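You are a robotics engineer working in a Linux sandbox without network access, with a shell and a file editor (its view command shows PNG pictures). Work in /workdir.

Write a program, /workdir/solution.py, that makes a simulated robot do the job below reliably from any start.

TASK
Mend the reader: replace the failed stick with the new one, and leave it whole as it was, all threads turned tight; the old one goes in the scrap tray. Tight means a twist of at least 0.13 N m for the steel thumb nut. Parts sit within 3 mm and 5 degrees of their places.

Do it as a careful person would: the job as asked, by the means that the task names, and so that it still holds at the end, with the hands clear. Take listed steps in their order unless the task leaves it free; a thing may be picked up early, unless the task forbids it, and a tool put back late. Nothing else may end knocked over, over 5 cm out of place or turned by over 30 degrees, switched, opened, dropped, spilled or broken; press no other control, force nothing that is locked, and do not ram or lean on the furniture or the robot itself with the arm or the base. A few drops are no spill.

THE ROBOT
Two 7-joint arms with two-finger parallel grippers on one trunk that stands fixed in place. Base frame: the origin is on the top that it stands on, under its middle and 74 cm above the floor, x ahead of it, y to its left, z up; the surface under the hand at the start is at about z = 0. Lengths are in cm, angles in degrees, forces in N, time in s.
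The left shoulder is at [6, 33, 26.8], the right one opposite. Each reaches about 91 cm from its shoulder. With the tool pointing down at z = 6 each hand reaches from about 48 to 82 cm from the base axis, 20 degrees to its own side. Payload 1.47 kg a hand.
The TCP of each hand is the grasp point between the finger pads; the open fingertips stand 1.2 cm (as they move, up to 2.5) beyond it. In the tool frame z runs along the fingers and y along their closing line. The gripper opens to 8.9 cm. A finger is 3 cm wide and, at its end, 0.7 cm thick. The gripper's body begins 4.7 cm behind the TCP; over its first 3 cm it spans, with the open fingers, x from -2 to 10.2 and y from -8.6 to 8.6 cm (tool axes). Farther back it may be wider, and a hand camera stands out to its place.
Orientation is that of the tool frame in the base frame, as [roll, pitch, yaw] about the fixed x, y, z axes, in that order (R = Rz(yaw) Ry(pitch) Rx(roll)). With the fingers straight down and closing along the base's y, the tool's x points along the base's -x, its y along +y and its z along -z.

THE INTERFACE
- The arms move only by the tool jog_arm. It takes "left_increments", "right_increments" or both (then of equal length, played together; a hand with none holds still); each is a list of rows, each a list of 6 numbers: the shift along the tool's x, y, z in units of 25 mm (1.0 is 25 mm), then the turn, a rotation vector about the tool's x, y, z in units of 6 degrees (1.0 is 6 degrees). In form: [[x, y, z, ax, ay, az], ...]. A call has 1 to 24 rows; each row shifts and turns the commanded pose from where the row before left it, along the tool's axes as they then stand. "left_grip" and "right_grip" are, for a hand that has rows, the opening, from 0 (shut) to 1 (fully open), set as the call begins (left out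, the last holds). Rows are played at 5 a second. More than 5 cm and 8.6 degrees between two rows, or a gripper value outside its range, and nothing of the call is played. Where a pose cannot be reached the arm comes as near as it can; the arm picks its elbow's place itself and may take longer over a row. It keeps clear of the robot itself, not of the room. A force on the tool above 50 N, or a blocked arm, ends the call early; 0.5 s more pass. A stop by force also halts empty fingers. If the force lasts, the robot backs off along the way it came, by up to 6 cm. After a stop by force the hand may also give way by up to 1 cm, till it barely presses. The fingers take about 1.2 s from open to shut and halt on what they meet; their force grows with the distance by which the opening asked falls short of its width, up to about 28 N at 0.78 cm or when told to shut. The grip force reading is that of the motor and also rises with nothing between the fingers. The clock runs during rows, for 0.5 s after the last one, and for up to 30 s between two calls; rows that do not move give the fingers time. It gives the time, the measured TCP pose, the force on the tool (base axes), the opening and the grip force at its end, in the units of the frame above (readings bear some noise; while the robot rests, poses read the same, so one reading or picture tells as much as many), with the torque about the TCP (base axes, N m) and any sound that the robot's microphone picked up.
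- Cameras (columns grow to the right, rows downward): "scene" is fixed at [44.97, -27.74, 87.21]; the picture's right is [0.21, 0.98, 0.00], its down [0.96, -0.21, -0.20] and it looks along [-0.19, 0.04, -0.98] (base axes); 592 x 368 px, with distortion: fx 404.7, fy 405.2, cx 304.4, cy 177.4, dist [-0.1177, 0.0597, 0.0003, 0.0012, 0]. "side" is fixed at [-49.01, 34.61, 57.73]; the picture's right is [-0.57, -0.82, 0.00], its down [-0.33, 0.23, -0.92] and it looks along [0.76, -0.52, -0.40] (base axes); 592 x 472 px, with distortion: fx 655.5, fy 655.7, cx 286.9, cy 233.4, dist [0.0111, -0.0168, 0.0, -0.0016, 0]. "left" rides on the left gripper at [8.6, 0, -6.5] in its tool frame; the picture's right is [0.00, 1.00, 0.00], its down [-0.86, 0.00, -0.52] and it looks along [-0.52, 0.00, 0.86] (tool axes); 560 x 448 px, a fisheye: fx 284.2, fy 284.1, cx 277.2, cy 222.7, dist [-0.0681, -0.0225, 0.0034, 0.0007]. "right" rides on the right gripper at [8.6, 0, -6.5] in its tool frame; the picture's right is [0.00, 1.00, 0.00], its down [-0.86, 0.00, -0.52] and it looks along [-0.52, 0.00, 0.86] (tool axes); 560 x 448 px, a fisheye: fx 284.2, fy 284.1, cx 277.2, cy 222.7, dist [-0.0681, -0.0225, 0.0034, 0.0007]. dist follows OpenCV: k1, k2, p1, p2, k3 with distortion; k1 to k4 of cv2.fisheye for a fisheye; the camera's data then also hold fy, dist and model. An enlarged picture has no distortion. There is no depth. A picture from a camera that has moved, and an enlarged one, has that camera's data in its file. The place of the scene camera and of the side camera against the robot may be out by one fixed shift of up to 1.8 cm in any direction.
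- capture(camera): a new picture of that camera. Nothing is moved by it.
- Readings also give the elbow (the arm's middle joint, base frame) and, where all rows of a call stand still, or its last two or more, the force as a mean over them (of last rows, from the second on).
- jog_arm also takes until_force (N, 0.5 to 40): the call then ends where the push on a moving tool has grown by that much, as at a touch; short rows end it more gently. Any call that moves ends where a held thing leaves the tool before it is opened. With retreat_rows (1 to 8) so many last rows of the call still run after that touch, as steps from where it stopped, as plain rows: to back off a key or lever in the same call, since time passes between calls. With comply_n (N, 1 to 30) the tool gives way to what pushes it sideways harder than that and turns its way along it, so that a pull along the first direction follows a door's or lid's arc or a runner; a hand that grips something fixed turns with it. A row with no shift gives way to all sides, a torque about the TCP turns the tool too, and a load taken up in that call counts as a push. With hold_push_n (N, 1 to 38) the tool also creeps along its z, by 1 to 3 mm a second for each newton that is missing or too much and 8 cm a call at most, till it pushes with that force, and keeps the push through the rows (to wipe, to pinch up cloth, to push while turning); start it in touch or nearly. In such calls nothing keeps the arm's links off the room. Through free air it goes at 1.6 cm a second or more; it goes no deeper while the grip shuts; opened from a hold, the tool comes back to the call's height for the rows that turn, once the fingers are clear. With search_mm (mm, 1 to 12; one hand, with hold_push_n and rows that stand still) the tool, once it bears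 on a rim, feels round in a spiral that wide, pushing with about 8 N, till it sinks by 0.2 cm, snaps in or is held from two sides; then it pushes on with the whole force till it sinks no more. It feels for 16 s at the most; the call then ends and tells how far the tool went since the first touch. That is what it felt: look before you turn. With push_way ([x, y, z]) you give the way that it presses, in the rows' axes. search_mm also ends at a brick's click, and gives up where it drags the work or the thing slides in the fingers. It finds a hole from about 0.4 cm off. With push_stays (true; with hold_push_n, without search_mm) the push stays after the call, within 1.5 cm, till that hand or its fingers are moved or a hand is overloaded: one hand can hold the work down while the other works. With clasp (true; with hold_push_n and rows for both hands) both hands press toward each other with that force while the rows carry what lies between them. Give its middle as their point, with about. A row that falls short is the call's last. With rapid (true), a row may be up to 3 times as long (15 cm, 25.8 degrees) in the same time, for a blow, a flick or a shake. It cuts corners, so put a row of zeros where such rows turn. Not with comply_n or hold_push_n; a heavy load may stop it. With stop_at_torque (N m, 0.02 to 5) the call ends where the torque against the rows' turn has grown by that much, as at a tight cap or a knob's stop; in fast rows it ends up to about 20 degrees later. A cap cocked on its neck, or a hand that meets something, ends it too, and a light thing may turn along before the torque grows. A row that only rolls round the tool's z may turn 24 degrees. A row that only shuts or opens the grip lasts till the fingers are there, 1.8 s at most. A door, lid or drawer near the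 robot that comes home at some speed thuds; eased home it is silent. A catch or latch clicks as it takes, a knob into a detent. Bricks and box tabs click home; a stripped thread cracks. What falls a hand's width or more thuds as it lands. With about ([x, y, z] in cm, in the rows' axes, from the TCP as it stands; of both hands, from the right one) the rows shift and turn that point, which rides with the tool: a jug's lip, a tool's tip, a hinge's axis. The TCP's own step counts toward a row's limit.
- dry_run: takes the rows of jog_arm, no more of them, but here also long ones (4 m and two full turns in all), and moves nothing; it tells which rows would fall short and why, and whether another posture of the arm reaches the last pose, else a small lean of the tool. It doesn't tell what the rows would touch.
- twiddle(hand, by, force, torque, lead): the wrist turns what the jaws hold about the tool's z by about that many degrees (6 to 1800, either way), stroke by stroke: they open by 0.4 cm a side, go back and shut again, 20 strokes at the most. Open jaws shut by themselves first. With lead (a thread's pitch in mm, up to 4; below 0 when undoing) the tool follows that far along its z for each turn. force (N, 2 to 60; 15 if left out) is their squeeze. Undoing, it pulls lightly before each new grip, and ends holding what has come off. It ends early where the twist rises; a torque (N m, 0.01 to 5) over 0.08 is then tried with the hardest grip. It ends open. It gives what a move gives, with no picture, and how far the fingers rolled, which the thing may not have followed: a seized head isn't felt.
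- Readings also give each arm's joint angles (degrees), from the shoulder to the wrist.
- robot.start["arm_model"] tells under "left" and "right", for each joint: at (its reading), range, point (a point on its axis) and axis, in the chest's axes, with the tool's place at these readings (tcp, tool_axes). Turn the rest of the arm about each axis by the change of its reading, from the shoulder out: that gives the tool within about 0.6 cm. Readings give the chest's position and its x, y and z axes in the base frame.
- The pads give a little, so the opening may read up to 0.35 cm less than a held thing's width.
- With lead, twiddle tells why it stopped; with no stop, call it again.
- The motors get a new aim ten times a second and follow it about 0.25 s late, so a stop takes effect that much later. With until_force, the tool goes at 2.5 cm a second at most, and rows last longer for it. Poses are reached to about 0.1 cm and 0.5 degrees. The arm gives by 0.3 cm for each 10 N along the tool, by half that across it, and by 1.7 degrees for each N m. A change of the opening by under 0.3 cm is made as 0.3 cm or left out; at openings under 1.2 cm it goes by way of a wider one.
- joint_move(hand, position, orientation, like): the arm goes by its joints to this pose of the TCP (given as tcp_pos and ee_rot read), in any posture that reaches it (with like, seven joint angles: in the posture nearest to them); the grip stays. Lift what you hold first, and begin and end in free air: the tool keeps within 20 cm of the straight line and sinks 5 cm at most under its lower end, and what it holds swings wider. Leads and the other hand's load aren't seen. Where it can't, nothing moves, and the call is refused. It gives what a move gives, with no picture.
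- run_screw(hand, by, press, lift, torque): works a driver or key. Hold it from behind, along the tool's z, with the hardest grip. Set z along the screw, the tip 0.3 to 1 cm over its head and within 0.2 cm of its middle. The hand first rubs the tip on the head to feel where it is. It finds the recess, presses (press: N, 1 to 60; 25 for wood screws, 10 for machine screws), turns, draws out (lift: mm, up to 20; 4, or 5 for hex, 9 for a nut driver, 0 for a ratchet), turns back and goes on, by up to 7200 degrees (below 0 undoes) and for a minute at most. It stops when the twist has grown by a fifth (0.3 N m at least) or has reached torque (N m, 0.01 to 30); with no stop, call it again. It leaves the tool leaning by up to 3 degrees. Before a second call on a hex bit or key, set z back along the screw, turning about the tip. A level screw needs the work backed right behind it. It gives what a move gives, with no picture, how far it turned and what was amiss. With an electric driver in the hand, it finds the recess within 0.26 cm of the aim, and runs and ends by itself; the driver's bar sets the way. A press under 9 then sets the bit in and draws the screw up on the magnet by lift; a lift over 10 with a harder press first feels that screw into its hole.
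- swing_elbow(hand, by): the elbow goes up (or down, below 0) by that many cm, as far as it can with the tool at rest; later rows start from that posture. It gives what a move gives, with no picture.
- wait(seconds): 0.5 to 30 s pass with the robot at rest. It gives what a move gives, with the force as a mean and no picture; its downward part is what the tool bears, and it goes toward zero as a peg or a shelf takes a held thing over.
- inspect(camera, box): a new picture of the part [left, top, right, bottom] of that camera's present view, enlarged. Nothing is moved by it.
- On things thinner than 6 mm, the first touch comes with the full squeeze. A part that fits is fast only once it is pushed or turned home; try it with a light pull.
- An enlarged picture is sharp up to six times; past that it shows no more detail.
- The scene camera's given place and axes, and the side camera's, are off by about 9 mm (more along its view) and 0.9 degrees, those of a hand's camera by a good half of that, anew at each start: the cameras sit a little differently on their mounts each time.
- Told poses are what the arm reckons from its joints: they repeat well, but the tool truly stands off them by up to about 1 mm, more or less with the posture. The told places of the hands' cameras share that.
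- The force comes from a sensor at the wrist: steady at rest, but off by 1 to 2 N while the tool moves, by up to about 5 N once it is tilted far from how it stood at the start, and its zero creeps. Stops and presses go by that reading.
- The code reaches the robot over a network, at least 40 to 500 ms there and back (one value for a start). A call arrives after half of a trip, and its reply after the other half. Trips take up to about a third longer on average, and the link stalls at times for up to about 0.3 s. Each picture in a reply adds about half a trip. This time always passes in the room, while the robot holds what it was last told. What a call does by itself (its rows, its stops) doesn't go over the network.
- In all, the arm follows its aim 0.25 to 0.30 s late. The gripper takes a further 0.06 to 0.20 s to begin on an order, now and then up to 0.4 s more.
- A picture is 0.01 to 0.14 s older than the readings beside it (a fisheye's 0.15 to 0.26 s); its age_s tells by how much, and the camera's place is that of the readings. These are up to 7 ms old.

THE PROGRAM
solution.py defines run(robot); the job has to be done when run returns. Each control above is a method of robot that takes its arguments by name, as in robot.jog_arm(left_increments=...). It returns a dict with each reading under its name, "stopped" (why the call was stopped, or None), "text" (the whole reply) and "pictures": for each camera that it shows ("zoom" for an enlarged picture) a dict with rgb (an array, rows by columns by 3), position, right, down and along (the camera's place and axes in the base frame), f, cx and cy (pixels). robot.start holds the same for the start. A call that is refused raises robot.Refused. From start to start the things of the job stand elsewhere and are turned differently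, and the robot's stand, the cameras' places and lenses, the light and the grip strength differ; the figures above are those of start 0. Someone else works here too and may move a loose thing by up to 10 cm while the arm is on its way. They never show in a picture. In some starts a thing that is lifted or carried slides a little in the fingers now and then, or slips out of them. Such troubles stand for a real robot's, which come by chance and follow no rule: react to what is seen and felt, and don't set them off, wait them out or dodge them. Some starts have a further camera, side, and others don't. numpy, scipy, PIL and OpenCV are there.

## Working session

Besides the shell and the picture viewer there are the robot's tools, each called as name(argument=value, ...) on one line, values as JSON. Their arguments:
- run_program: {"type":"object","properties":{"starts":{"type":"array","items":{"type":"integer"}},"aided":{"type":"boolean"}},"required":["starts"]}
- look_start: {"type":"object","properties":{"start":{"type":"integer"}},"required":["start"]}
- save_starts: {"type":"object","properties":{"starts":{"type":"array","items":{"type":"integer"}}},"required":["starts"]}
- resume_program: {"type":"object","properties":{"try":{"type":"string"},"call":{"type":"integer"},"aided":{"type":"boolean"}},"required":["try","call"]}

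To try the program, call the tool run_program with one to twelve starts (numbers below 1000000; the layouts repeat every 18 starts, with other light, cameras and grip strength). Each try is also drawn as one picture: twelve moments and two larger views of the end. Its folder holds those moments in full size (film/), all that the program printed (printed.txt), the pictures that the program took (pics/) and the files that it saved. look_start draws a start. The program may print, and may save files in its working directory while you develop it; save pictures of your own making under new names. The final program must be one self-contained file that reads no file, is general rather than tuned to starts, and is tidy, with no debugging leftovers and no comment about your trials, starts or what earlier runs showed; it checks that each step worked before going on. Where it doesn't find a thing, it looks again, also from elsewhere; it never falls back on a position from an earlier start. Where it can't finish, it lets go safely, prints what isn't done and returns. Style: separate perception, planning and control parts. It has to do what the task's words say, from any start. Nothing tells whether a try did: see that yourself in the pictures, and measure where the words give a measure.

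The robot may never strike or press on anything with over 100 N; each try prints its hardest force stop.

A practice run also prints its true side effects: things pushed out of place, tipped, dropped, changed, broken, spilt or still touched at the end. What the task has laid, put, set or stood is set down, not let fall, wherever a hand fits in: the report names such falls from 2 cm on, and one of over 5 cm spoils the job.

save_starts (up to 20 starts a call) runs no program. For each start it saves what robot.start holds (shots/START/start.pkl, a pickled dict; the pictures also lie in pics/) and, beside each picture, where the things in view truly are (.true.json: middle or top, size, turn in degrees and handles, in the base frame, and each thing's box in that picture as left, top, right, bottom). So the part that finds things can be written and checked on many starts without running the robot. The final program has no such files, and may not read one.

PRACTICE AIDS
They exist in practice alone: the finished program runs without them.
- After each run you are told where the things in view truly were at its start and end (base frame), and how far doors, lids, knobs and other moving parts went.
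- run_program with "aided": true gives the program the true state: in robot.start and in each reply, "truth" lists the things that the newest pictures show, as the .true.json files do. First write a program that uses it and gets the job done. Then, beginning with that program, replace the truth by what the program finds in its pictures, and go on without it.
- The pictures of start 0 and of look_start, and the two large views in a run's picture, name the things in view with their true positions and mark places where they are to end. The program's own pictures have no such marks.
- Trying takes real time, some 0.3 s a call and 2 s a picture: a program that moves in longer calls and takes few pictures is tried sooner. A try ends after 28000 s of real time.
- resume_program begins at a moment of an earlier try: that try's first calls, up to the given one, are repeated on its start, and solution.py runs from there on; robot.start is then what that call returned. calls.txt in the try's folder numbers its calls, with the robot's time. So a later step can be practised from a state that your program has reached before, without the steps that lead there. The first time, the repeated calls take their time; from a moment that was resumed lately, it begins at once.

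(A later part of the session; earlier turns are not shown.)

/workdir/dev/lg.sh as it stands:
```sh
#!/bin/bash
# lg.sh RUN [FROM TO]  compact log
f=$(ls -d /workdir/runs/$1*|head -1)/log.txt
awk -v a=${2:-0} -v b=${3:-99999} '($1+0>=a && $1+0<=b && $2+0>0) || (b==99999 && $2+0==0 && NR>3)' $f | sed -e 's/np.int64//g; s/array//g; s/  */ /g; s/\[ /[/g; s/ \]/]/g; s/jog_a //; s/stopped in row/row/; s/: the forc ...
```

```bash
cd /workdir && dev/lg.sh 033_start26 431 511
```

```text
 431 779.5 REFIT plug on second nut True rating 0.87 moved [0.02 -0.01 0 -0.01 -0.02 0] ERR [0.03 -0.11 0.02] yaw 0.1 tilt 0
 431 779.5 CONFIRM True
 431 779.5 MOVE_PART True
 431 779.5 ===== 9 draw the old stick from its socket
 431 779.5 CHOOSE_VISIT ('left', (0))
 431 779.5 ROUTE ('left', ([19.25, 2.1 , 12.]), 'top 12.0 cost 0.1')
 431 779.5 APPROACH (([67., -28., -0., 125., -0., 83., -40]), '0.0')
 432 784.1 l 14 [-5.46 22.27 -2.53 6.78 18.12 43.92] -> [19.3, 2.12, 12.05] [179.8, -0.3, -107.4] F [-0.7, -0.1, -0.8] T [0.0, -0.11, -0.01] w 2.55 q [33 -19 35 153 16 44 -53] 
 433 784.1 RATE reader left 0.86 [19.19 2.13 0.01] yaw -107.5 moved [-0.01 -0.07 0.01 -0.02 -0.02 -0.09] ERR [0 0.03 -0.04] yaw 0.5 tilt 0
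 433 784.1 LOCATE True
 434 784.1 RATE reader left 0.72 [19.2 2.15 0.01] yaw -107.5 moved [-0.02 0 0.01 -0.02 -0.02 0.02] ERR [0 0.05 -0.04] yaw 0.5 tilt 0
 436 784.1 RATE reader left 0.69 [19.19 2.14 0] yaw -107.5 moved [-0.29 -0.1 0 -0.03 -0.01 0.49] ERR [0 0.04 -0.05] yaw 0.5 tilt 0
 437 784.1 RATE reader left 0.28 [18.24 -0.92 -0.02] yaw 72.5 moved [0.07 -0.04 -0.02 0.05 -0.03 -179.52] ERR [-0.96 -3.02 -0.07] yaw 0.5 tilt 0
 438 784.1 RATE reader left 0.25 [17.39 -3.61 0.03] yaw -107.4 moved [0.4 -0.22 0.03 0 0.02 -3.41] ERR [-1.81 -5.71 -0.02] yaw 0.6 tilt 0
 438 784.1 LOCATE True cpu 1.5
 439 784.1 REFIT old stick on reader True rating 0.99 moved [0.29 -0.01 0.05 0 -0.14 0.03] ERR [-0.01 0.04 0.06] yaw 0.5 tilt 90
 440 784.1 RATE reader left 0.89 [19.2 2.15 -0.01] yaw -107.5 moved [0 0 -0.01 -0.04 0.01 -0.02] ERR [0 0.05 -0.06] yaw 0.5 tilt 0
 440 784.1 LOCATE True
 440 784.1 CHOOSE_PAIR ('right', 45, 5)
 440 784.1 ROUTE ('left', ([-22.58, 49.5 , 34.]), 'top 34.0 cost 8.1')
 440 784.1 APPROACH (([-151., -29., 1., 126., 0., 83., 0]), '0.0')
 440 784.1 ROUTE ('left', ([19.3 , 2.12, 34.]), 'top 34.0 cost 0.0')
 441 793.8 l 14 [0.04 0.02 -21.98 0.06 -0.09 -0.01] -> [19.36, 2.13, 34.07] [179.8, -0.3, -107.4] F [-0.4, 0.2, -0.7] T [-0.04, -0.07, -0.02] w 2.55 q [32 -32 25 124 13 85 -55] 
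 442 798.3 joint l 1 [0 0 0 0 0 0] -> [-22.65, 49.45, 33.97] [-180.0, 0.2, 149.9] F [-0.5, 0.1, -0.8] T [-0.01, -0.08, -0.02] w 2.55 q [-146 -29 -3 125 -2 83 1] 
 442 798.3 ROUTE ('left', ([-22.58, 49.5 , 34.]), 'top 34.0 cost 0.0')
 443 799.3 r 1 [0 0 0 0 0 0] grip=0.0 -> [-22.6, -49.5, 34.01] [-180.0, 0.1, -149.9] F [-0.7, 0.3, -0.3] T [-0.04, -0.11, -0.02] w 0.0 
 443 799.3 ROUTE ('right', ([20.45, -8.68, 8.83]), 'top 34.0 cost 21.1')
 443 799.3 APPROACH (([47., -36., 12., 129., 7., 86., 168.]), '0.8')
 443 799.3 ROUTE ('right', ([-22.6, -49.5, 34.]), 'top 34.0 cost 0.0')
 444 805.1 joint r 1 [0 0 0 0 0 0] -> [19.25, -6.08, 34.02] [-180.0, 0.1, -111.7] F [-0.3, -0.1, -0.6] T [0.01, -0.04, -0.02] w 0.0 q [44 -36 14 130 8 86 166] 
 444 805.1 ROUTE ('right', ([20.45, -8.68, 8.83]), 'top 34.0 cost 0.8')
 445 808.7 r 14 [5.99 -6.06 23.57 -22.03 -20.4 -4.02] -> [20.5, -8.74, 8.83] [157.6, 20.7, -111.6] F [-0.2, 0.5, -1.2] T [0.03, 0.05, -0.03] w 0.0 q [59 -27 -16 172 43 33 115] 
 446 808.7 RATE reader right 0.89 [19.2 2.05 0.02] yaw -107.5 moved [0.09 0.03 0.02 -0.11 0.04 0.02] ERR [0 -0.05 -0.03] yaw 0.5 tilt 0
 446 808.7 LOCATE True
 447 810.4 l 1 [0 0 0 0 0 0] grip=3.2 -> [-22.62, 49.5, 33.97] [-179.9, 0.1, 149.8] F [-0.3, 0.1, -0.6] T [-0.01, -0.05, -0.02] w 3.15 
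 447 810.4 ROUTE ('left', ([19.64, 3.43, 9.77]), 'top 34.0 cost 11.6')
 447 810.4 APPROACH (([19., -36., 34., 124., 19., 87., 119.]), '0.4')
 447 810.4 ROUTE ('left', ([-22.62, 49.5 , 34.]), 'top 34.0 cost 0.0')
 448 815.4 joint l 1 [0 0 0 0 0 0] -> [19.18, 2.17, 33.97] [179.8, -0.1, 72.5] F [-0.5, 0.0, -0.8] T [-0.02, -0.08, 0.0] w 3.15 q [20 -36 34 124 19 87 120] 
 448 815.4 ROUTE ('left', ([19.64, 3.43, 9.77]), 'top 34.0 cost 0.4')
 449 819.1 l 14 [3.94 0 23.87 0.16 -14.13 -0.03] -> [19.64, 3.48, 9.78] [-179.8, 14.0, 72.8] F [-0.4, -0.1, 0.3] T [0.02, -0.07, 0.0] w 3.15 q [27 -24 38 162 45 36 99] 
 450 819.1 RATE reader left 0.89 [19.25 2.11 -0.01] yaw -107.5 moved [-0.07 0.03 -0.01 -0.01 -0.01 0] ERR [0.05 0.01 -0.06] yaw 0.5 tilt 0
 450 819.1 LOCATE True
 451 822.6 r 11 [-0.18 0.24 4.84 -0.02 -0.03 0.01] force=6 -> [19.29, -6.33, 4.76] [157.6, 20.7, -111.6] F [0.0, 0.1, -0.8] T [0.06, 0.06, -0.03] w 0.0 q [72 -12 -18 168 68 25 98] 
 452 825.0 r 9 [0.4 -0.36 0.95 0.03 -0.01 0.01] force=4 -> [19.29, -6.4, 3.98] [157.6, 20.6, -111.6] F [0.0, -1.3, 0.7] T [0.07, 0.13, -0.03] w 0.0 STOP row 8 (right hand) touch
 453 826.3 r 3 [0.11 -0.1 0.23 0 0 0] -> [19.3, -6.4, 3.96] [157.5, 20.7, -111.6] F [-0.8, -2.5, 10.0] T [-0.05, 0.16, -0.01] w 0.0 
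 454 827.7 r 3 [0.15 -0.1 0.22 0 0 0] -> [19.31, -6.4, 3.95] [157.4, 20.6, -111.6] F [-2.5, -5.3, 18.4] T [-0.12, 0.27, -0.01] w 0.0 
 455 829.0 r 3 [0.2 -0.03 0.08 0 0 0] -> [19.31, -6.4, 3.94] [157.3, 20.8, -111.6] F [-3.6, -4.4, 24.3] T [-0.14, 0.36, 0.0] w 0.0 
 456 830.4 r 3 [0.13 0.06 -0.03 0 0 0] -> [19.3, -6.41, 3.94] [157.5, 21.0, -111.6] F [-0.5, -2.4, 21.5] T [-0.07, 0.22, 0.0] w 0.0 
 457 831.7 r 3 [0.09 -0.03 0.03 0 0 0] -> [19.3, -6.42, 3.95] [157.4, 21.2, -111.6] F [-1.5, -0.1, 20.2] T [0.01, 0.23, -0.03] w 0.0 
 458 833.1 r 3 [0.06 0 0.1 0 0 0] -> [19.3, -6.42, 3.94] [157.3, 21.2, -111.6] F [-2.2, -1.1, 23.8] T [-0.02, 0.28, -0.01] w 0.0 
 459 834.4 r 3 [0.05 0.04 0.01 0 0 0] -> [19.3, -6.42, 3.94] [157.4, 21.2, -111.6] F [-1.2, -1.3, 26.3] T [-0.03, 0.3, 0.01] w 0.0 
 460 835.8 r 3 [0.02 0.04 -0.06 0 0 0] -> [19.29, -6.42, 3.94] [157.5, 21.3, -111.6] F [-0.5, -0.1, 22.7] T [0.0, 0.25, -0.01] w 0.0 
 460 835.8 BEAR (True, [('left', ([1.2, 0.4, 1.8])), ('right', ([-0.5, -0.2, 23.5]))])
 461 835.8 RATE reader left 0.87 [19.26 2.09 -0.02] yaw -107.5 moved [0.02 0.01 -0.02 0.01 -0.04 0.02] ERR [0.06 -0.01 -0.07] yaw 0.5 tilt 0
 461 835.8 LOCATE True
 462 838.7 l 8 [0.06 0.03 3.13 -0.13 -0.11 0.07] force=6 -> [19.41, 2.83, 6.72] [-179.8, 14.0, 72.8] F [-0.6, 0.1, -0.1] T [-0.03, -0.08, 0.02] w 3.15 
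 463 841.0 l 8 [-0.02 0.02 2.4 -0.05 -0.05 0.07] force=5 -> [19.29, 2.25, 4.4] [179.9, 14.3, 72.7] F [-0.5, 0.0, 0.2] T [-0.02, -0.08, 0.01] w 3.15 
 463 841.0 COME_DOWN True
 464 842.6 l 1 [0 0 0 0 0 0] grip=1.2 -> [19.26, 2.27, 4.4] [179.9, 14.3, 72.7] F [-0.5, 0.0, 0.2] T [0.0, -0.06, 0.0] w 2.2 
 464 842.6 CLOSE_ON True
 464 842.6 JOIN_IN True
 465 844.0 l 3 [0.14 0 -0.03 0 0 0] -> [19.26, 2.28, 4.39] [179.9, 14.3, 72.7] F [-1.2, -3.3, 0.2] T [0.01, -0.05, 0.04] w 2.2 
 466 845.4 l 3 [0.14 0 -0.03 0 0 0] -> [19.26, 2.28, 4.39] [179.9, 14.5, 72.6] F [-2.0, -6.1, 0.3] T [-0.02, -0.03, 0.05] w 2.2 
 467 846.7 l 3 [0.14 0 -0.03 0 0 0] -> [19.39, 2.69, 4.42] [179.9, 14.3, 72.7] F [-0.5, -0.1, 0.0] T [-0.01, -0.09, 0.01] w 2.2 HEARD pop 
 467 846.7 URGE (True, [('left', ([0.1, -0.2, 0.1])), ('right', ([-0.5, -0.2, 23.5]))])
 468 847.9 l 2 [0.05 -0.03 -0.03 -0.06 -0.06 -0.07] -> [19.38, 2.69, 4.42] [179.9, 14.3, 72.7] F [-0.5, -0.1, 0.1] T [0.0, -0.07, 0.02] w 2.2 
 469 849.2 l 1 [0 0 0 0 0 0] grip=3.2 -> [19.39, 2.69, 4.42] [179.9, 14.3, 72.7] F [-0.4, -0.1, 0.1] T [0.0, -0.07, 0.01] w 3.2 
 470 851.0 r 5 [-0.78 0.09 -0.56 -0.1 -0.65 -0.27] -> [19.29, -6.42, 3.98] [157.6, 21.3, -111.6] F [0.7, -0.1, 2.4] T [0.05, 0.06, -0.03] w 0.0 
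 471 853.1 l 7 [0 0 -8. 0 0 0] -> [19.91, 4.56, 12.17] [179.9, 14.3, 72.7] F [-0.3, 0.0, 0.1] T [-0.02, -0.05, 0.0] w 3.2 q [26 -32 35 162 44 43 99] 
 472 855.3 r 7 [-0.01 0.02 -8.03 0.1 0 0] -> [21.05, -10.13, 10.84] [157.6, 21.3, -111.7] F [0.1, 1.0, -1.0] T [-0.05, 0.08, 0.0] w 0.0 q [51 -33 -14 172 36 39 118] 
 472 855.3 ROUTE ('right', ([-22.58, -49.5 , 34.]), 'top 34.0 cost 8.1')
 472 855.3 APPROACH (([-148., -29., -1., 126., -1., 83., 1.]), '0.0')
 472 855.3 ROUTE ('right', ([22.49, -7.94, 34.]), 'top 34.0 cost 0.2')
 473 859.1 r 14 [-7.13 4.07 -21.51 22.17 21. 4.22] -> [22.35, -7.89, 34.05] [-179.9, 0.2, -111.9] F [-0.5, 0.1, -0.7] T [-0.02, -0.07, -0.02] w 0.0 q [39 -36 13 130 8 86 160] 
 474 864.3 joint r 1 [0 0 0 0 0 0] -> [-22.67, -49.46, 34.04] [-179.8, 0.1, -150.0] F [-0.6, 0.5, -1.1] T [-0.08, -0.09, -0.02] w 0.0 q [-143 -29 -5 125 -2 83 2] 
 474 864.3 ROUTE ('right', ([-22.58, -49.5 , 34.]), 'top 34.0 cost 0.0')
 475 864.3 RATE reader left 0.77 [19.23 2.08 0] yaw -107.5 moved [0.02 -0.02 0 0.01 -0.05 -0.05] ERR [0.03 -0.02 -0.05] yaw 0.5 tilt 0
 475 864.3 LOCATE True
 476 864.3 REFIT old stick on reader True rating 0.96 moved [-0.17 0 0.04 -0.01 0.43 0.06] ERR [0.07 0.01 0.05] yaw 0.5 tilt 90
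 477 864.3 RATE reader left 0.94 [19.23 2.08 0] yaw -107.5 moved [0 0 0 -0.01 -0.05 0.01] ERR [0.03 -0.02 -0.05] yaw 0.5 tilt 0
 477 864.3 LOCATE True
 477 864.3 CHOOSE_PAIR ('right', 43, 5)
 477 864.3 ROUTE ('left', ([-22.58, 49.5 , 34.]), 'top 34.0 cost 8.6')
 477 864.3 APPROACH (([-149., -29., -1., 126., -0., 83., 0]), '0.0')
 477 864.3 ROUTE ('left', ([19.91, 4.56, 34.]), 'top 34.0 cost 0.0')
 478 870.8 l 14 [-3.03 -0.01 -21.56 0.1 14.3 0.01] -> [19.92, 4.62, 33.95] [-179.8, 0.1, 72.9] F [-0.6, 0.1, -0.8] T [-0.03, -0.1, -0.02] w 3.2 q [18 -39 31 127 19 88 116] 
 479 875.2 joint l 1 [0 0 0 0 0 0] -> [-22.56, 49.44, 33.98] [179.9, 0.0, 150.1] F [-0.3, 0.2, -0.7] T [-0.04, -0.04, -0.02] w 3.2 q [-145 -29 -4 126 -2 83 2] 
 479 875.2 ROUTE ('left', ([-22.58, 49.5 , 34.]), 'top 34.0 cost 0.0')
 480 876.2 r 1 [0 0 0 0 0 0] grip=0.0 -> [-22.63, -49.49, 34.04] [-179.8, 0.1, -150.0] F [-0.3, 0.6, -1.1] T [-0.1, -0.05, -0.02] w 0.0 
 480 876.2 ROUTE ('right', ([21.98, -7.69, 8.42]), 'top 34.0 cost 18.7')
 480 876.2 APPROACH (([43., -36., 14., 129., 8., 86., 161.]), '0.4')
 480 876.2 ROUTE ('right', ([-22.63, -49.49, 34.]), 'top 34.0 cost 0.0')
 481 881.5 joint r 1 [0 0 0 0 0 0] -> [19.58, -6.2, 33.99] [-179.8, -0.2, -107.4] F [-1.0, 0.7, -0.8] T [-0.09, -0.13, -0.02] w 0.0 q [41 -36 16 129 9 86 160] 
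 481 881.5 ROUTE ('right', ([21.98, -7.69, 8.42]), 'top 34.0 cost 0.4')
 482 885.2 r 14 [0.6 -8.35 24. -30.07 -0.03 -0.01] -> [21.97, -7.71, 8.39] [150.0, -0.1, -107.4] F [-0.5, -0.1, -0.8] T [0.05, 0.02, -0.05] w 0.0 q [40 -5 2 150 31 56 126] 
 483 885.2 RATE reader right 0.95 [19.21 2.05 0.04] yaw -107.6 moved [0.04 -0.01 0.04 -0.05 0 -0.08] ERR [0.01 -0.05 -0.01] yaw 0.4 tilt 0
 483 885.2 LOCATE True
 484 886.6 l 1 [0 0 0 0 0 0] grip=3.2 -> [-22.57, 49.52, 33.97] [-180.0, 0.0, 150.1] F [-0.3, 0.2, -0.9] T [-0.03, -0.06, 0.0] w 3.2 
 484 886.6 ROUTE ('left', ([19.76, 3.79, 9.8]), 'top 34.0 cost 11.8')
 484 886.6 APPROACH (([16., -37., 35., 124., 21., 88., 117.]), '0.8')
 484 886.6 ROUTE ('left', ([-22.57, 49.52, 34.]), 'top 34.0 cost 0.0')
 485 891.6 joint l 1 [0 0 0 0 0 0] -> [19.37, 2.5, 34.0] [-180.0, 0.0, 72.5] F [-0.5, 0.2, -0.8] T [-0.04, -0.08, -0.01] w 3.2 q [16 -37 35 124 21 88 117] 
 485 891.6 ROUTE ('left', ([19.76, 3.79, 9.8]), 'top 34.0 cost 0.8')
 486 895.3 l 14 [3.83 0.01 23.87 0.06 -13.57 0.01] -> [19.74, 3.87, 9.76] [180.0, 13.7, 72.5] F [-0.4, 0.2, 0.2] T [-0.04, -0.07, 0.0] w 3.2 q [23 -26 42 162 47 37 97] 
 487 895.3 RATE reader left 0.94 [19.22 2.09 -0.03] yaw -107.5 moved [-0.04 0 -0.03 0.03 -0.02 0.11] ERR [0.02 -0.01 -0.08] yaw 0.5 tilt 0
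 487 895.3 LOCATE True
 488 898.9 r 11 [0.04 0.39 4.87 -0.04 -0.11 0.06] force=6 -> [19.29, -6.86, 4.34] [150.0, -0.2, -107.8] F [-0.1, -0.3, -0.7] T [0.07, 0.06, -0.06] w 0.0 q [42 0 5 154 38 47 124] 
 489 901.4 r 9 [0.01 -0.55 0.93 -0.01 -0.02 -0.09] force=4 -> [19.37, -6.84, 3.54] [150.0, -0.1, -107.8] F [0.2, -0.2, -0.4] T [0.05, 0.08, -0.05] w 0.0 STOP row 9 (right hand) touch
 490 902.7 r 3 [0 -0.14 0.24 0 0 0] -> [19.38, -6.85, 3.52] [149.8, -0.1, -107.8] F [-2.0, -2.4, 9.4] T [0.06, 0.19, -0.05] w 0.0 
 491 904.1 r 3 [0.03 -0.13 0.25 0 0 0] -> [19.39, -6.85, 3.52] [149.6, -0.1, -107.8] F [-3.7, -4.0, 16.1] T [0.07, 0.27, -0.09] w 0.0 
 492 905.4 r 3 [0.08 -0.1 0.25 0 0 0] -> [19.39, -6.86, 3.51] [149.6, 0.0, -107.7] F [-4.5, -5.0, 24.8] T [0.07, 0.39, -0.09] w 0.0 
 493 906.8 r 3 [0.15 -0.02 0.18 0 0 0] -> [19.39, -6.87, 3.5] [149.6, 0.2, -107.7] F [-3.7, -1.3, 26.2] T [0.09, 0.38, -0.1] w 0.0 
 494 908.1 r 3 [0.05 0 0.16 0 0 0] -> [19.39, -6.87, 3.5] [149.7, 0.2, -107.7] F [-2.5, -4.1, 31.7] T [0.08, 0.41, -0.06] w 0.0 
 495 909.5 r 3 [0.11 0.03 0.01 0 0 0] -> [19.38, -6.87, 3.5] [149.7, 0.4, -107.7] F [-2.5, -0.4, 30.3] T [0.05, 0.4, -0.05] w 0.0 
 496 910.9 r 3 [0.02 0.04 0.05 0 0 0] -> [19.38, -6.87, 3.5] [149.8, 0.4, -107.7] F [-1.1, 0.5, 29.6] T [0.06, 0.36, -0.04] w 0.0 
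 496 910.9 BEAR (True, [('left', ([0.2, 0.1, 0.3])), ('right', ([-1. , 0.8, 30.3]))])
 497 910.9 RATE reader left 0.92 [19.22 2.09 -0.03] yaw -107.4 moved [0 0.01 -0.03 0.13 -0.09 0.03] ERR [0.02 -0.01 -0.08] yaw 0.6 tilt 0
 497 910.9 LOCATE True
 498 913.8 l 8 [0.05 -0.01 3.15 -0.18 -0.05 -0.09] force=6 -> [19.53, 3.24, 6.7] [180.0, 13.7, 72.5] F [-0.4, 0.1, 0.2] T [-0.02, -0.07, 0.0] w 3.2 
 499 916.2 l 8 [-0.02 0.01 2.4 -0.04 0.01 -0.02] force=5 -> [19.44, 2.68, 4.4] [180.0, 13.7, 72.5] F [-0.5, 0.1, 0.1] T [-0.01, -0.08, 0.01] w 3.2 
 499 916.2 COME_DOWN True
 500 917.7 l 1 [0 0 0 0 0 0] grip=1.2 -> [19.44, 2.69, 4.41] [180.0, 13.7, 72.5] F [-0.5, -0.1, 0.1] T [-0.02, -0.09, 0.01] w 2.2 
 500 917.7 CLOSE_ON True
 500 917.7 JOIN_IN True
 501 919.1 l 3 [0.14 0 -0.03 0 0 0] -> [19.49, 2.83, 4.39] [180.0, 13.7, 72.5] F [-0.5, -0.1, 0.1] T [0.0, -0.08, 0.01] w 2.2 
 501 919.1 URGE (np.True_, [('left', ([-0.1, -0.2, -0.1])), ('right', ([-1. , 0.8, 30.3]))])
 502 920.2 l 2 [0.06 0.02 -0.01 0.07 -0.02 0.04] -> [19.49, 2.83, 4.39] [180.0, 13.7, 72.5] F [-0.5, -0.1, 0.1] T [0.02, -0.08, 0.02] w 2.2 
 503 921.4 l 1 [0 0 0 0 0 0] grip=3.2 -> [19.49, 2.83, 4.39] [180.0, 13.7, 72.5] F [-0.5, 0.0, 0.1] T [-0.01, -0.08, 0.01] w 3.2 
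 504 923.3 r 6 [-0.43 0.28 -1.11 -0.2 -0.38 -0.34] -> [19.39, -6.87, 3.54] [149.8, 0.3, -107.7] F [0.2, -0.1, -0.6] T [0.04, 0.11, -0.03] w 0.0 
 505 925.5 l 7 [0 0 -8. 0 0 0] -> [20.05, 4.74, 12.13] [179.9, 13.8, 72.5] F [-0.4, 0.0, 0.1] T [-0.01, -0.06, 0.0] w 3.2 q [23 -33 38 162 45 44 98] 
 506 927.7 r 7 [-0.01 0.01 -8.04 0 0.09 0.05] -> [23.19, -8.15, 10.5] [149.8, 0.3, -107.8] F [0.0, 0.0, -0.5] T [0.03, 0.06, -0.04] w 0.0 q [37 -8 1 148 29 60 127] 
 506 927.7 ROUTE ('right', ([-22.58, -49.5 , 34.]), 'top 34.0 cost 8.1')
 506 927.7 APPROACH (([-149., -29., -1., 126., -0., 83., 0]), '0.0')
 506 927.7 ROUTE ('right', ([23.19, -8.15, 34.]), 'top 34.0 cost 0.0')
 507 931.5 r 14 [-0.05 6.73 -22.27 30.2 0.26 0.14] -> [23.12, -8.28, 33.99] [-180.0, -0.1, -107.7] F [-0.4, 0.5, -0.5] T [-0.07, -0.06, -0.02] w 0.0 q [36 -36 14 129 8 86 154] 
 508 936.3 joint r 1 [0 0 0 0 0 0] -> [-22.62, -49.47, 33.98] [-179.8, 0.0, -150.0] F [-0.4, 0.1, -0.5] T [-0.01, -0.05, -0.02] w 0.0 q [-144 -29 -4 126 -2 83 2] 
 508 936.3 ROUTE ('right', ([-22.58, -49.5 , 34.]), 'top 34.0 cost 0.0')
 509 936.3 RATE reader left 0.78 [19.23 2.12 0] yaw -107.5 moved [-0.03 -0.01 0 -0.06 -0.07 -0.04] ERR [0.03 0.02 -0.05] yaw 0.5 tilt 0
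 509 936.3 LOCATE True
 510 936.3 REFIT old stick on reader True rating 0.91 moved [-0.31 0.04 0.02 0 0.23 -0.09] ERR [0.06 0.07 0.03] yaw 0.4 tilt 90
 511 936.3 RATE reader left 0.95 [19.22 2.11 -0.02] yaw -107.5 moved [0.01 0 -0.02 0.01 -0.08 -0.02] ERR [0.02 0.02 -0.07] yaw 0.5 tilt 0
 511 936.3 LOCATE True
 511 936.3 ===== 10 put the old stick in the tray
 511 936.3 CHOOSE_VISIT ('left', (3))
```

```bash
cd /workdir && dev/lg.sh 033_start29 342 430
```

```text
 342 574.4 RATE reader right 0.89 [24.24 -6.49 -0.01] yaw -87.0 moved [0.01 0.01 -0.01 0 -0.01 -0.04] ERR [0.04 0.01 -0.06] yaw 0.0 tilt 0
 342 574.4 LOCATE True
 342 574.4 ===== 8 pull the plug
 342 574.4 CHOOSE_PAIR ('right', 88, 5) cpu 2.7
 343 579.2 r 1 [0 0 0 0 0 0] grip=0.0 -> [24.13, -6.53, 12.01] [179.8, -0.2, 2.8] F [0.0, -0.8, 0.4] T [0.11, 0.0, 0.0] w 0.0 
 343 579.2 ROUTE ('right', ([26.46, -11. , 9.49]), 'top 12.0 cost 0.2')
 343 579.2 APPROACH (([28., -35., 18., 128., 10., 86., 94.]), '0.2')
 344 583.3 r 17 [4.15 3.21 1.23 16.65 -36.17 51.31] -> [26.41, -11.03, 9.51] [179.8, 36.0, -52.0] F [0.0, -0.6, 0.5] T [0.04, -0.03, -0.05] w 0.0 q [19 -12 7 157 47 54 43] 
 345 583.3 RATE reader right 0.79 [24.23 -6.5 0.02] yaw -87.0 moved [0.01 -0.01 0.02 0.08 0.02 0] ERR [0.03 0 -0.03] yaw 0.0 tilt 0
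 345 583.3 LOCATE True
 346 585.3 l 1 [0 0 0 0 0 0] grip=2.6 -> [-22.54, 49.51, 33.98] [180.0, 0.1, 149.8] F [0.1, 0.4, 0.2] T [-0.07, 0.01, -0.02] w 2.6 
 346 585.3 ROUTE ('left', ([23.87, 0.11, 9.98]), 'top 34.0 cost 18.4')
 346 585.3 APPROACH (([-41., 40., 126., 114., -31., 91., -175.]), '0.6')
 346 585.3 ROUTE ('left', ([-22.54, 49.51, 34.]), 'top 34.0 cost 0.0')
 347 591.9 joint l 1 [0 0 0 0 0 0] -> [23.92, -1.33, 34.0] [179.9, 0.1, 93.0] F [0.2, 0.5, 0.4] T [-0.07, 0.03, 0.01] w 2.6 q [-38 42 125 114 -33 93 -173] 
 347 591.9 ROUTE ('left', ([23.87, 0.11, 9.98]), 'top 34.0 cost 1.1')
 348 595.3 l 14 [4.21 -0.04 23.63 -0.05 -14.95 -0.02] -> [23.86, 0.11, 10.0] [-180.0, 14.7, 92.9] F [-0.1, 0.2, 0.3] T [0.0, -0.01, -0.01] w 2.6 q [-44 63 99 152 -75 57 -159] 
 349 595.3 RATE reader left 0.81 [24.24 -6.51 0] yaw -87.1 moved [0.01 0.01 0 -0.04 -0.04 -0.12] ERR [0.04 -0.01 -0.05] yaw -0.1 tilt 0
 349 595.3 LOCATE True
 350 598.5 r 11 [-0.42 0.01 4.92 0.12 0.02 -0.05] force=6 -> [24.48, -8.52, 5.8] [179.8, 36.0, -52.0] F [0.2, -0.6, 0.3] T [0.06, -0.02, -0.03] w 0.0 q [23 -5 11 158 56 46 38] 
 351 600.6 r 9 [0.64 0 0.91 0.08 0.01 -0.02] force=4 -> [24.51, -8.53, 5.06] [179.8, 36.0, -52.0] F [0.1, -0.5, 0.9] T [0.04, -0.03, -0.04] w 0.0 STOP row 8 (right hand) touch
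 352 601.7 r 3 [0.18 0.02 0.21 0 0 0] -> [24.51, -8.53, 5.05] [179.9, 36.0, -51.9] F [-1.1, -2.0, 9.6] T [0.01, 0.01, -0.06] w 0.0 
 353 602.9 r 3 [0.19 0.05 0.2 0 0 0] -> [24.52, -8.53, 5.04] [179.8, 36.1, -52.0] F [-3.1, -2.9, 16.3] T [-0.02, 0.06, -0.07] w 0.0 
 354 604.1 r 3 [0.18 0.1 0.19 0 0 0] -> [24.53, -8.54, 5.03] [179.9, 36.3, -51.9] F [-5.9, -2.1, 25.5] T [0.05, 0.16, -0.11] w 0.0 
 355 605.3 r 3 [0.09 0.19 0.12 0 0 0] -> [24.51, -8.55, 5.03] [-179.6, 36.4, -51.5] F [-3.7, 1.9, 25.8] T [0.15, 0.11, -0.08] w 0.0 
 356 606.4 r 3 [0.04 0.09 0.14 0 0 0] -> [24.51, -8.56, 5.03] [-179.5, 36.4, -51.5] F [-3.9, 0.9, 31.6] T [0.11, 0.14, -0.06] w 0.0 
 357 607.6 r 3 [-0.03 0.1 0.01 0 0 0] -> [24.5, -8.56, 5.03] [-179.3, 36.3, -51.4] F [-2.4, 0.6, 30.8] T [0.11, 0.08, -0.03] w 0.0 
 358 608.8 r 3 [0.01 0.08 0.01 0 0 0] -> [24.5, -8.56, 5.03] [-179.3, 36.3, -51.4] F [-2.3, 0.6, 30.8] T [0.11, 0.1, -0.03] w 0.0 
 359 610.0 r 3 [0.01 0.08 0.01 0 0 0] -> [24.49, -8.56, 5.03] [-179.0, 36.3, -51.2] F [-0.6, 2.8, 29.1] T [0.16, 0.06, 0.0] w 0.0 
 359 610.0 BEAR (True, [('left', ([-0.1, 0.1, 0.4])), ('right', ([-0.8, 3.4, 28.8]))])
 360 610.0 RATE reader left 0.85 [24.23 -6.51 -0.01] yaw -87.1 moved [-0.01 -0.01 -0.01 -0.07 -0.06 -0.02] ERR [0.03 0 -0.06] yaw -0.1 tilt 0
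 360 610.0 LOCATE True
 361 612.4 l 8 [0.01 0.04 3.14 0.15 -0.17 0.08] force=6 -> [23.96, -0.7, 6.98] [-180.0, 14.7, 93.0] F [0.1, 0.1, 0.4] T [0.0, -0.01, 0.0] w 2.6 
 362 614.6 l 8 [0 0 2.41 0.03 -0.11 0.03] force=5 -> [23.98, -1.33, 4.69] [-180.0, 14.7, 92.9] F [-0.2, 0.4, 0.3] T [-0.03, -0.03, 0.0] w 2.6 
 362 614.6 COME_DOWN True
 363 616.0 l 1 [0 0 0 0 0 0] grip=0.47 -> [23.97, -1.33, 4.7] [-180.0, 15.2, 92.9] F [-0.5, 0.0, 0.4] T [-0.01, -0.05, 0.0] w 1.48 
 363 616.0 CLOSE_ON True
 363 616.0 JOIN_IN True
 364 617.1 l 3 [-0.04 0 -0.14 0 0 0] -> [23.97, -1.33, 4.7] [-180.0, 15.2, 92.9] F [0.0, -0.5, -2.6] T [0.01, -0.03, -0.01] w 1.48 
 365 618.3 l 3 [-0.04 0 -0.14 0 0 0] -> [23.97, -1.33, 4.71] [-180.0, 15.1, 92.9] F [-0.2, -0.4, -6.0] T [0.05, -0.07, 0.0] w 1.48 
 366 619.5 l 3 [-0.04 0 -0.14 0 0 0] -> [23.97, -1.34, 4.71] [-180.0, 15.0, 92.9] F [0.3, -0.6, -12.6] T [0.05, -0.05, -0.01] w 1.48 
 367 620.6 l 3 [-0.04 0 -0.14 0 0 0] -> [23.97, -1.34, 4.71] [-180.0, 14.9, 92.9] F [-0.1, -0.4, -16.1] T [0.09, -0.06, 0.0] w 1.48 
 368 621.8 l 3 [-0.04 0 -0.14 0 0 0] -> [24.0, -1.33, 5.45] [-180.0, 15.3, 92.9] F [0.1, -0.4, 0.8] T [-0.03, -0.03, 0.0] w 1.48 HEARD pop 
 368 621.8 URGE (True, [('left', ([0 , -0.5, 0.4])), ('right', ([-0.8, 3.4, 28.8]))])
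 369 623.6 l 6 [-0.25 -0.01 -0.9 -0.04 -0.17 -0.01] force=8 -> [23.99, -1.3, 6.31] [180.0, 15.2, 92.9] F [0.0, 0.3, 0.1] T [-0.03, -0.02, -0.01] w 1.48 
 370 624.6 l 2 [0.03 0.02 -0.02 0 0 0] -> [23.98, -1.3, 6.3] [180.0, 15.2, 92.9] F [-0.1, 0.2, 0.1] T [-0.02, -0.03, 0.0] w 1.48 
 371 626.3 r 6 [-0.64 -0.67 -0.88 0.73 -0.3 -0.64] -> [24.41, -8.48, 5.08] [-179.0, 36.3, -51.2] F [0.2, -0.8, 1.2] T [0.01, -0.04, -0.02] w 0.0 
 372 628.3 r 7 [-0.12 0.01 -7.97 0 0 0] -> [27.18, -12.26, 11.58] [-178.7, 36.2, -51.2] F [-0.1, -0.5, 0.3] T [0.03, -0.06, -0.04] w 0.0 q [16 -16 5 157 44 59 43] 
 372 628.3 ROUTE ('right', ([-22.57, -49.5 , 34.]), 'top 34.0 cost 8.5')
 372 628.3 APPROACH (([-150., -29., 0., 126., -0., 83., 0]), '0.0')
 372 628.3 ROUTE ('right', ([27.44, -12.01, 34.]), 'top 34.0 cost 0.0')
 373 631.9 r 14 [-7.67 -0.56 -20.7 -1.05 36.27 -0.41] -> [27.35, -12.09, 34.0] [-179.8, 0.2, -51.3] F [-0.2, -0.5, 0.4] T [0.07, -0.04, -0.01] w 0.0 q [12 -39 22 130 14 87 80] 
 374 635.8 joint r 1 [0 0 0 0 0 0] -> [-22.6, -49.42, 33.95] [179.9, 0.1, -149.9] F [-0.2, -0.5, 0.3] T [0.07, -0.04, 0.0] w 0.0 q [-145 -29 -4 126 -2 83 2] 
 374 635.8 ROUTE ('right', ([-22.57, -49.5 , 34.]), 'top 34.0 cost 0.0')
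 374 635.8 ROUTE ('left', ([41.75, -34.4 , 7.19]), 'top 8.8 cost 1.1')
 374 635.8 APPROACH (([62., 0., -0., 98., -0., 82., 155.]), '0.4')
 375 641.5 l 24 [-8.96 -4.01 -0.14 -27.52 0.02 -101.38] -> [29.19, -10.93, 8.8] [179.9, 14.9, -162.3] F [0.2, 0.4, 0.3] T [-0.08, 0.04, -0.02] w 1.48 q [3 44 74 118 -64 68 -53] 
 376 646.8 l 24 [7.35 -7.03 -1.99 -31.4 0.03 -115.88] -> [35.02, -21.97, 8.78] [-180.0, 15.1, -41.9] F [-0.2, 0.4, 0.1] T [-0.08, -0.03, 0.01] w 1.48 q [36 62 50 59 -36 88 35] 
 377 652.3 l 24 [2.23 10.1 -0.6 -31.35 0.03 -115.89] -> [41.02, -33.0, 8.79] [179.9, 15.2, 78.2] F [0.2, 0.5, 0.6] T [-0.04, 0.01, 0.0] w 1.48 q [44 63 31 54 -20 57 145] 
 378 654.1 l 6 [-0.81 0.91 1.88 -3.91 0 -14.49] -> [41.74, -34.35, 7.13] [-179.9, 15.1, 93.1] F [-0.1, 0.5, 0.3] T [-0.04, -0.01, 0.0] w 1.48 
 379 654.1 RATE second nut left 0.87 [41.65 -35.04 0] yaw 93.1 moved [0.34 0.13 0 0 0 0] ERR [-0.05 0.26 -0.05] yaw 83.1 tilt 0
 379 654.1 LOCATE True
 380 654.1 REFIT plug on left True rating 0.86 moved [0.24 0.01 -0.17 -0.01 3.69 0] ERR [0.01 -0.38 -0.21] yaw 0.1 tilt 6
 381 655.7 l 4 [1.29 -0.14 1.45 -0.04 -3.69 0.04] -> [41.55, -33.58, 5.36] [179.9, 18.9, 93.0] F [0.3, 0.5, 0.3] T [-0.03, 0.02, -0.03] w 1.48 
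 382 658.3 l 10 [0.25 0 0.74 0 0 0] force=4.5 -> [41.59, -33.68, 4.97] [179.9, 19.1, 93.0] F [-0.4, 0.8, 3.7] T [-0.08, 0.04, -0.03] w 1.48 
 383 662.7 l 19 [0.07 0 0.19 0 0 0] -> [41.61, -33.82, 4.94] [179.9, 19.4, 93.2] F [0.1, -1.1, 4.7] T [-0.13, -0.05, 0.0] w 1.48 
 384 663.6 l 2 [-0.19 0.01 -0.11 -0.07 -0.3 -0.19] -> [41.62, -33.81, 4.94] [-179.9, 19.5, 93.2] F [-0.5, 1.0, 3.7] T [-0.07, 0.02, -0.03] w 1.48 
 385 665.5 l 6 [0.13 0 0.36 0 0 0] force=4.5 -> [41.63, -33.86, 4.92] [-179.9, 19.6, 93.2] F [-0.1, 0.7, 0.8] T [-0.04, 0.0, -0.03] w 1.48 STOP row 6 (left hand) touch
 386 666.6 wait ([0.1, 0.5, 0.4], [-0.05, 0.01, -0.02]) ([-0.1, -0.5, 0.5], [0.07, -0.03, 0.01]) 
 387 667.6 l 2 [-0.17 0 -0.47 0 0 0] -> [41.62, -33.86, 5.48] [-179.9, 19.6, 93.2] F [0.2, 0.6, 0.4] T [-0.05, 0.02, -0.02] w 1.48 
 388 668.8 l 3 [0.23 0.05 -0.07 -0.07 0.77 0.12] -> [41.68, -33.65, 5.37] [180.0, 18.8, 93.2] F [0.3, 0.3, 0.3] T [-0.02, 0.02, -0.02] w 1.48 
 389 671.2 l 10 [0.26 0 0.75 0 0 0] force=4.5 -> [41.67, -33.64, 4.92] [180.0, 18.9, 93.2] F [0.0, 0.5, 1.0] T [-0.04, 0.0, -0.02] w 1.48 STOP row 9 (left hand) touch
 390 672.4 wait ([0.0, 0.4, 0.6], [-0.02, -0.01, -0.01]) ([-0.2, -0.5, 0.5], [0.07, -0.04, 0.01]) 
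 391 676.7 l 19 [0.06 0 0.19 0 0 0] -> [41.7, -33.65, 4.87] [-179.9, 18.9, 93.2] F [-0.3, 0.0, 3.4] T [-0.01, -0.01, -0.01] w 1.48 
 392 677.7 l 2 [-0.06 0.03 -0.14 0.1 0 0] -> [41.7, -33.63, 4.87] [180.0, 18.8, 93.2] F [0.0, -0.1, 1.6] T [0.01, -0.02, 0.0] w 1.48 
 393 679.3 l 5 [0.1 0 0.28 0 0 0] force=4.5 -> [41.71, -33.72, 4.85] [180.0, 19.1, 93.2] F [-0.7, -0.1, 4.1] T [-0.06, -0.01, 0.01] w 1.48 
 394 680.2 l 2 [-0.16 0 -0.47 0 0 0] -> [41.7, -33.6, 5.05] [-179.9, 18.8, 93.2] F [0.0, 0.5, 0.2] T [-0.04, -0.02, -0.01] w 1.48 
 395 681.4 l 3 [-0.13 -0.24 -0.35 -0.07 -0.03 0.12] -> [41.49, -33.67, 5.44] [-179.9, 18.9, 93.2] F [0.0, 0.4, 0.1] T [-0.03, -0.01, -0.01] w 1.48 
 396 684.2 l 11 [0.28 0 0.82 0 0 0] force=4.5 -> [41.51, -33.7, 4.84] [-180.0, 19.0, 93.2] F [0.0, 1.0, 3.1] T [-0.01, 0.06, -0.03] w 1.48 
 397 688.6 l 19 [0.07 0 0.19 0 0 0] -> [41.42, -33.74, 4.75] [180.0, 19.1, 93.2] F [-0.2, 0.6, 4.0] T [-0.05, 0.03, -0.01] w 1.48 
 398 689.5 l 2 [-0.07 -0.09 -0.09 0 -0.1 0] -> [41.42, -33.77, 4.76] [179.9, 19.0, 93.2] F [0.9, 0.9, 3.3] T [-0.03, 0.0, -0.01] w 1.48 
 399 690.9 l 4 [0.06 0 0.18 0 0 0] force=4.5 -> [41.45, -33.85, 4.74] [180.0, 19.2, 93.2] F [0.2, 0.4, 5.1] T [-0.07, -0.01, -0.01] w 1.48 
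 399 690.9 THREAD_ON True
 400 692.7 l 6 [0.19 0 0.54 0 0 0] force=7 -> [41.43, -33.87, 4.45] [180.0, 19.4, 93.2] F [-0.8, 0.6, 8.6] T [-0.03, 0.05, -0.02] w 1.48 
 400 692.7 SLIDE_ON False
 401 694.1 l 1 [0 0 0 0 0 0] grip=2.6 -> [41.41, -33.85, 4.42] [180.0, 19.3, 93.2] F [0.2, 0.5, 0.4] T [-0.03, 0.02, -0.01] w 2.56 
 402 695.5 l 4 [-1.49 0 -4.25 0 0 0] -> [41.34, -33.73, 8.24] [-180.0, 18.8, 93.2] F [0.2, 0.6, 0.3] T [-0.05, 0.02, -0.02] w 2.56 q [45 59 27 62 -19 47 161] 
 403 695.5 RATE second nut left 0.00 [41.66 -35.19 0] yaw 93.1 moved [-0.15 0.01 0 0 0 0] ERR [-0.04 0.01 -0.05] yaw 88.1 tilt 0
 405 695.5 RATE second nut left 0.30 [40.12 -30.32 0] yaw 93.1 moved [0.01 -0.07 0 0 0 0] ERR [-1.58 4.88 -0.05] yaw 88.1 tilt 0
 406 695.5 RATE second nut left 0.00 [34.73 -28.84 0] yaw 93.1 moved [-0.47 0.55 0 0 0 0] ERR [-6.97 6.36 -0.05] yaw 88.1 tilt 0
 407 695.5 RATE second nut left 0.00 [41.69 -33.83 0] yaw 93.1 moved [-0.51 -0.21 0 0 0 0] ERR [-0.01 1.37 -0.05] yaw 88.1 tilt 0
 408 697.2 l 3 [-1.86 0 -5.45 0 0 0] -> [41.3, -33.69, 14.02] [-180.0, 18.8, 93.2] F [0.1, 0.6, 0.3] T [-0.05, -0.01, -0.02] w 2.56 q [45 55 28 59 -17 53 160] 
 410 697.2 RATE second nut left 0.35 [39.9 -30.83 0] yaw 93.1 moved [0.01 0.05 0 0 0 0] ERR [-1.8 4.37 -0.05] yaw 88.1 tilt 0
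 411 697.2 RATE second nut left 0.00 [35.26 -28.74 0] yaw 93.1 moved [-0.01 -0.21 0 0 0 0] ERR [-6.44 6.46 -0.05] yaw 88.1 tilt 0
 412 697.2 RATE second nut left 0.00 [41.83 -34.29 0] yaw 93.1 moved [-0.05 0.02 0 0 0 0] ERR [0.13 0.91 -0.05] yaw 88.1 tilt 0
 413 699.1 l 4 [-2.55 -0.03 -7.58 0 0 0] -> [41.33, -33.66, 22.1] [-180.0, 18.8, 93.2] F [0.2, 0.5, 0.0] T [-0.06, 0.01, -0.02] w 2.56 q [47 53 28 49 -15 64 159] 
 415 699.1 RATE second nut left 0.39 [39.98 -30.91 0] yaw 93.1 moved [0.23 -0.04 0 0 0 0] ERR [-1.72 4.29 -0.05] yaw 88.1 tilt 0
 416 699.1 RATE second nut left 0.00 [41.91 -34.48 0] yaw 93.1 moved [-0.06 -0.35 0 0 0 0] ERR [0.21 0.72 -0.05] yaw 88.1 tilt 0
 417 699.1 RATE second nut left 0.02 [38.66 -43.77 0] yaw 93.1 moved [-0.63 -0.07 0 0 0 0] ERR [-3.04 -8.57 -0.05] yaw 88.1 tilt 0
 418 700.8 l 4 [-2.55 0.02 -7.55 0 0 0] -> [41.26, -33.53, 28.09] [-180.0, 18.8, 93.2] F [0.4, 0.5, 0.1] T [-0.05, 0.04, -0.03] w 2.56 q [55 61 25 22 -15 82 157] 
 420 700.8 RATE second nut left 0.37 [40.1 -31.15 0] yaw 93.1 moved [-0.11 -0.14 0 0 0 0] ERR [-1.6 4.05 -0.05] yaw 88.1 tilt 0
 421 700.8 RATE second nut left 0.00 [41.6 -35.17 0] yaw 93.1 moved [-0.63 -0.01 0 0 0 0] ERR [-0.1 0.03 -0.05] yaw 88.1 tilt 0
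 422 700.8 RATE second nut left 0.00 [47.26 -39.56 0] yaw 93.1 moved [-0.22 0.01 0 0 0 0] ERR [5.56 -4.36 -0.05] yaw 88.1 tilt 0
 422 700.8 FAIL in find the second nut is not where it was
 422 700.8 FAIL in locate the second nut is not where it was
 422 700.8 FAIL in confirm the second nut is not where it was
 422 700.8 FAIL in move_part the second nut is not where it was
 422 700.8 PRINT Trouble: the second nut is not where it was; looking for it.
 422 700.8 CHOOSE_VISIT ('right', (1))
 422 700.8 ROUTE ('left', ([-22.57, 49.5 , 34.]), 'top 34.0 cost 107.5')
 422 700.8 APPROACH (([-150., -29., -0., 126., -0., 83., 0]), '0.0')
 422 700.8 ROUTE ('left', ([28.48, -9.41, 34.]), 'top 42.0 cost 101.4')
 423 702.4 l 19 [19.79 -11.41 -9.64 0 18.8 0] -> [41.21, -33.39, 28.55] [179.9, 18.9, 93.2] F [0.0, 0.7, 0.2] T [-0.08, -0.01, 0.0] w 2.56 q [54 60 25 23 -14 82 157] 
 424 702.4 REFUSED joint_move it found no way there; nothing moved
 424 702.4 APPROACH (([61., 0., 1., 98., -0., 82., 155.]), '0.0')
 425 704.9 joint l 1 [0 0 0 0 0 0] -> [28.49, -9.4, 33.96] [-180.0, 0.2, 93.0] F [0.2, 0.5, 0.0] T [-0.07, 0.02, 0.0] w 2.56 q [57 0 5 99 0 81 155] 
 426 709.7 joint l 1 [0 0 0 0 0 0] -> [-22.56, 49.49, 34.01] [-179.8, 0.0, 149.9] F [0.0, 0.7, -0.1] T [-0.09, 0.0, 0.0] w 2.56 q [-145 -29 -4 126 -2 83 2] 
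 426 709.7 ROUTE ('left', ([-22.57, 49.5 , 34.]), 'top 34.0 cost 0.0')
 426 709.7 ROUTE ('right', ([41.65, -35.04, 16.]), 'top 34.0 cost 6.1')
 426 709.7 APPROACH (([-2., -24., -1., 121., -1., 82., -48.]), '0.0')
 426 709.7 ROUTE ('right', ([-22.6 , -49.42, 34.]), 'top 34.0 cost 0.0')
 427 713.7 joint r 1 [0 0 0 0 0 0] -> [41.67, -35.04, 33.97] [180.0, 0.2, 45.1] F [0.0, -0.5, 0.7] T [0.06, -0.02, -0.01] w 0.0 q [-1 -23 -2 121 -1 82 -48] 
 427 713.7 ROUTE ('right', ([41.65, -35.04, 16.]), 'top 34.0 cost 0.0')
 428 716.6 r 11 [0.03 0 17.99 0 0.06 0.03] -> [41.66, -35.03, 16.01] [180.0, 0.2, 45.0] F [0.0, -0.4, 0.8] T [0.06, -0.02, 0.01] w 0.0 q [-1 -16 -2 146 -1 51 -47] 
 429 716.6 SEARCH_FALLEN plug [41.65 -35.04] [([39.95, -31.34, 0]), ([42.15, -35.04, 1.2]), ([36.05, -28.74, 2.2]), ([40.27, -31.68, 0.75]), ([40.75, -32.82, 0.75]), ([39.95, -31.34, 1.25]), ([42.15, -34.74, 2.45]), ([46.85, -33.0
 430 716.6 FALLEN plug right 1 0.69 [39.69 -31.4 -0.32] yaw 2.9 lean 13.9 moved [-0.27 -0.06 -0.32 2.24 13.7 2.53] ERR [-0.46 0.29 -0.91] yaw -37.1 tilt 90
```

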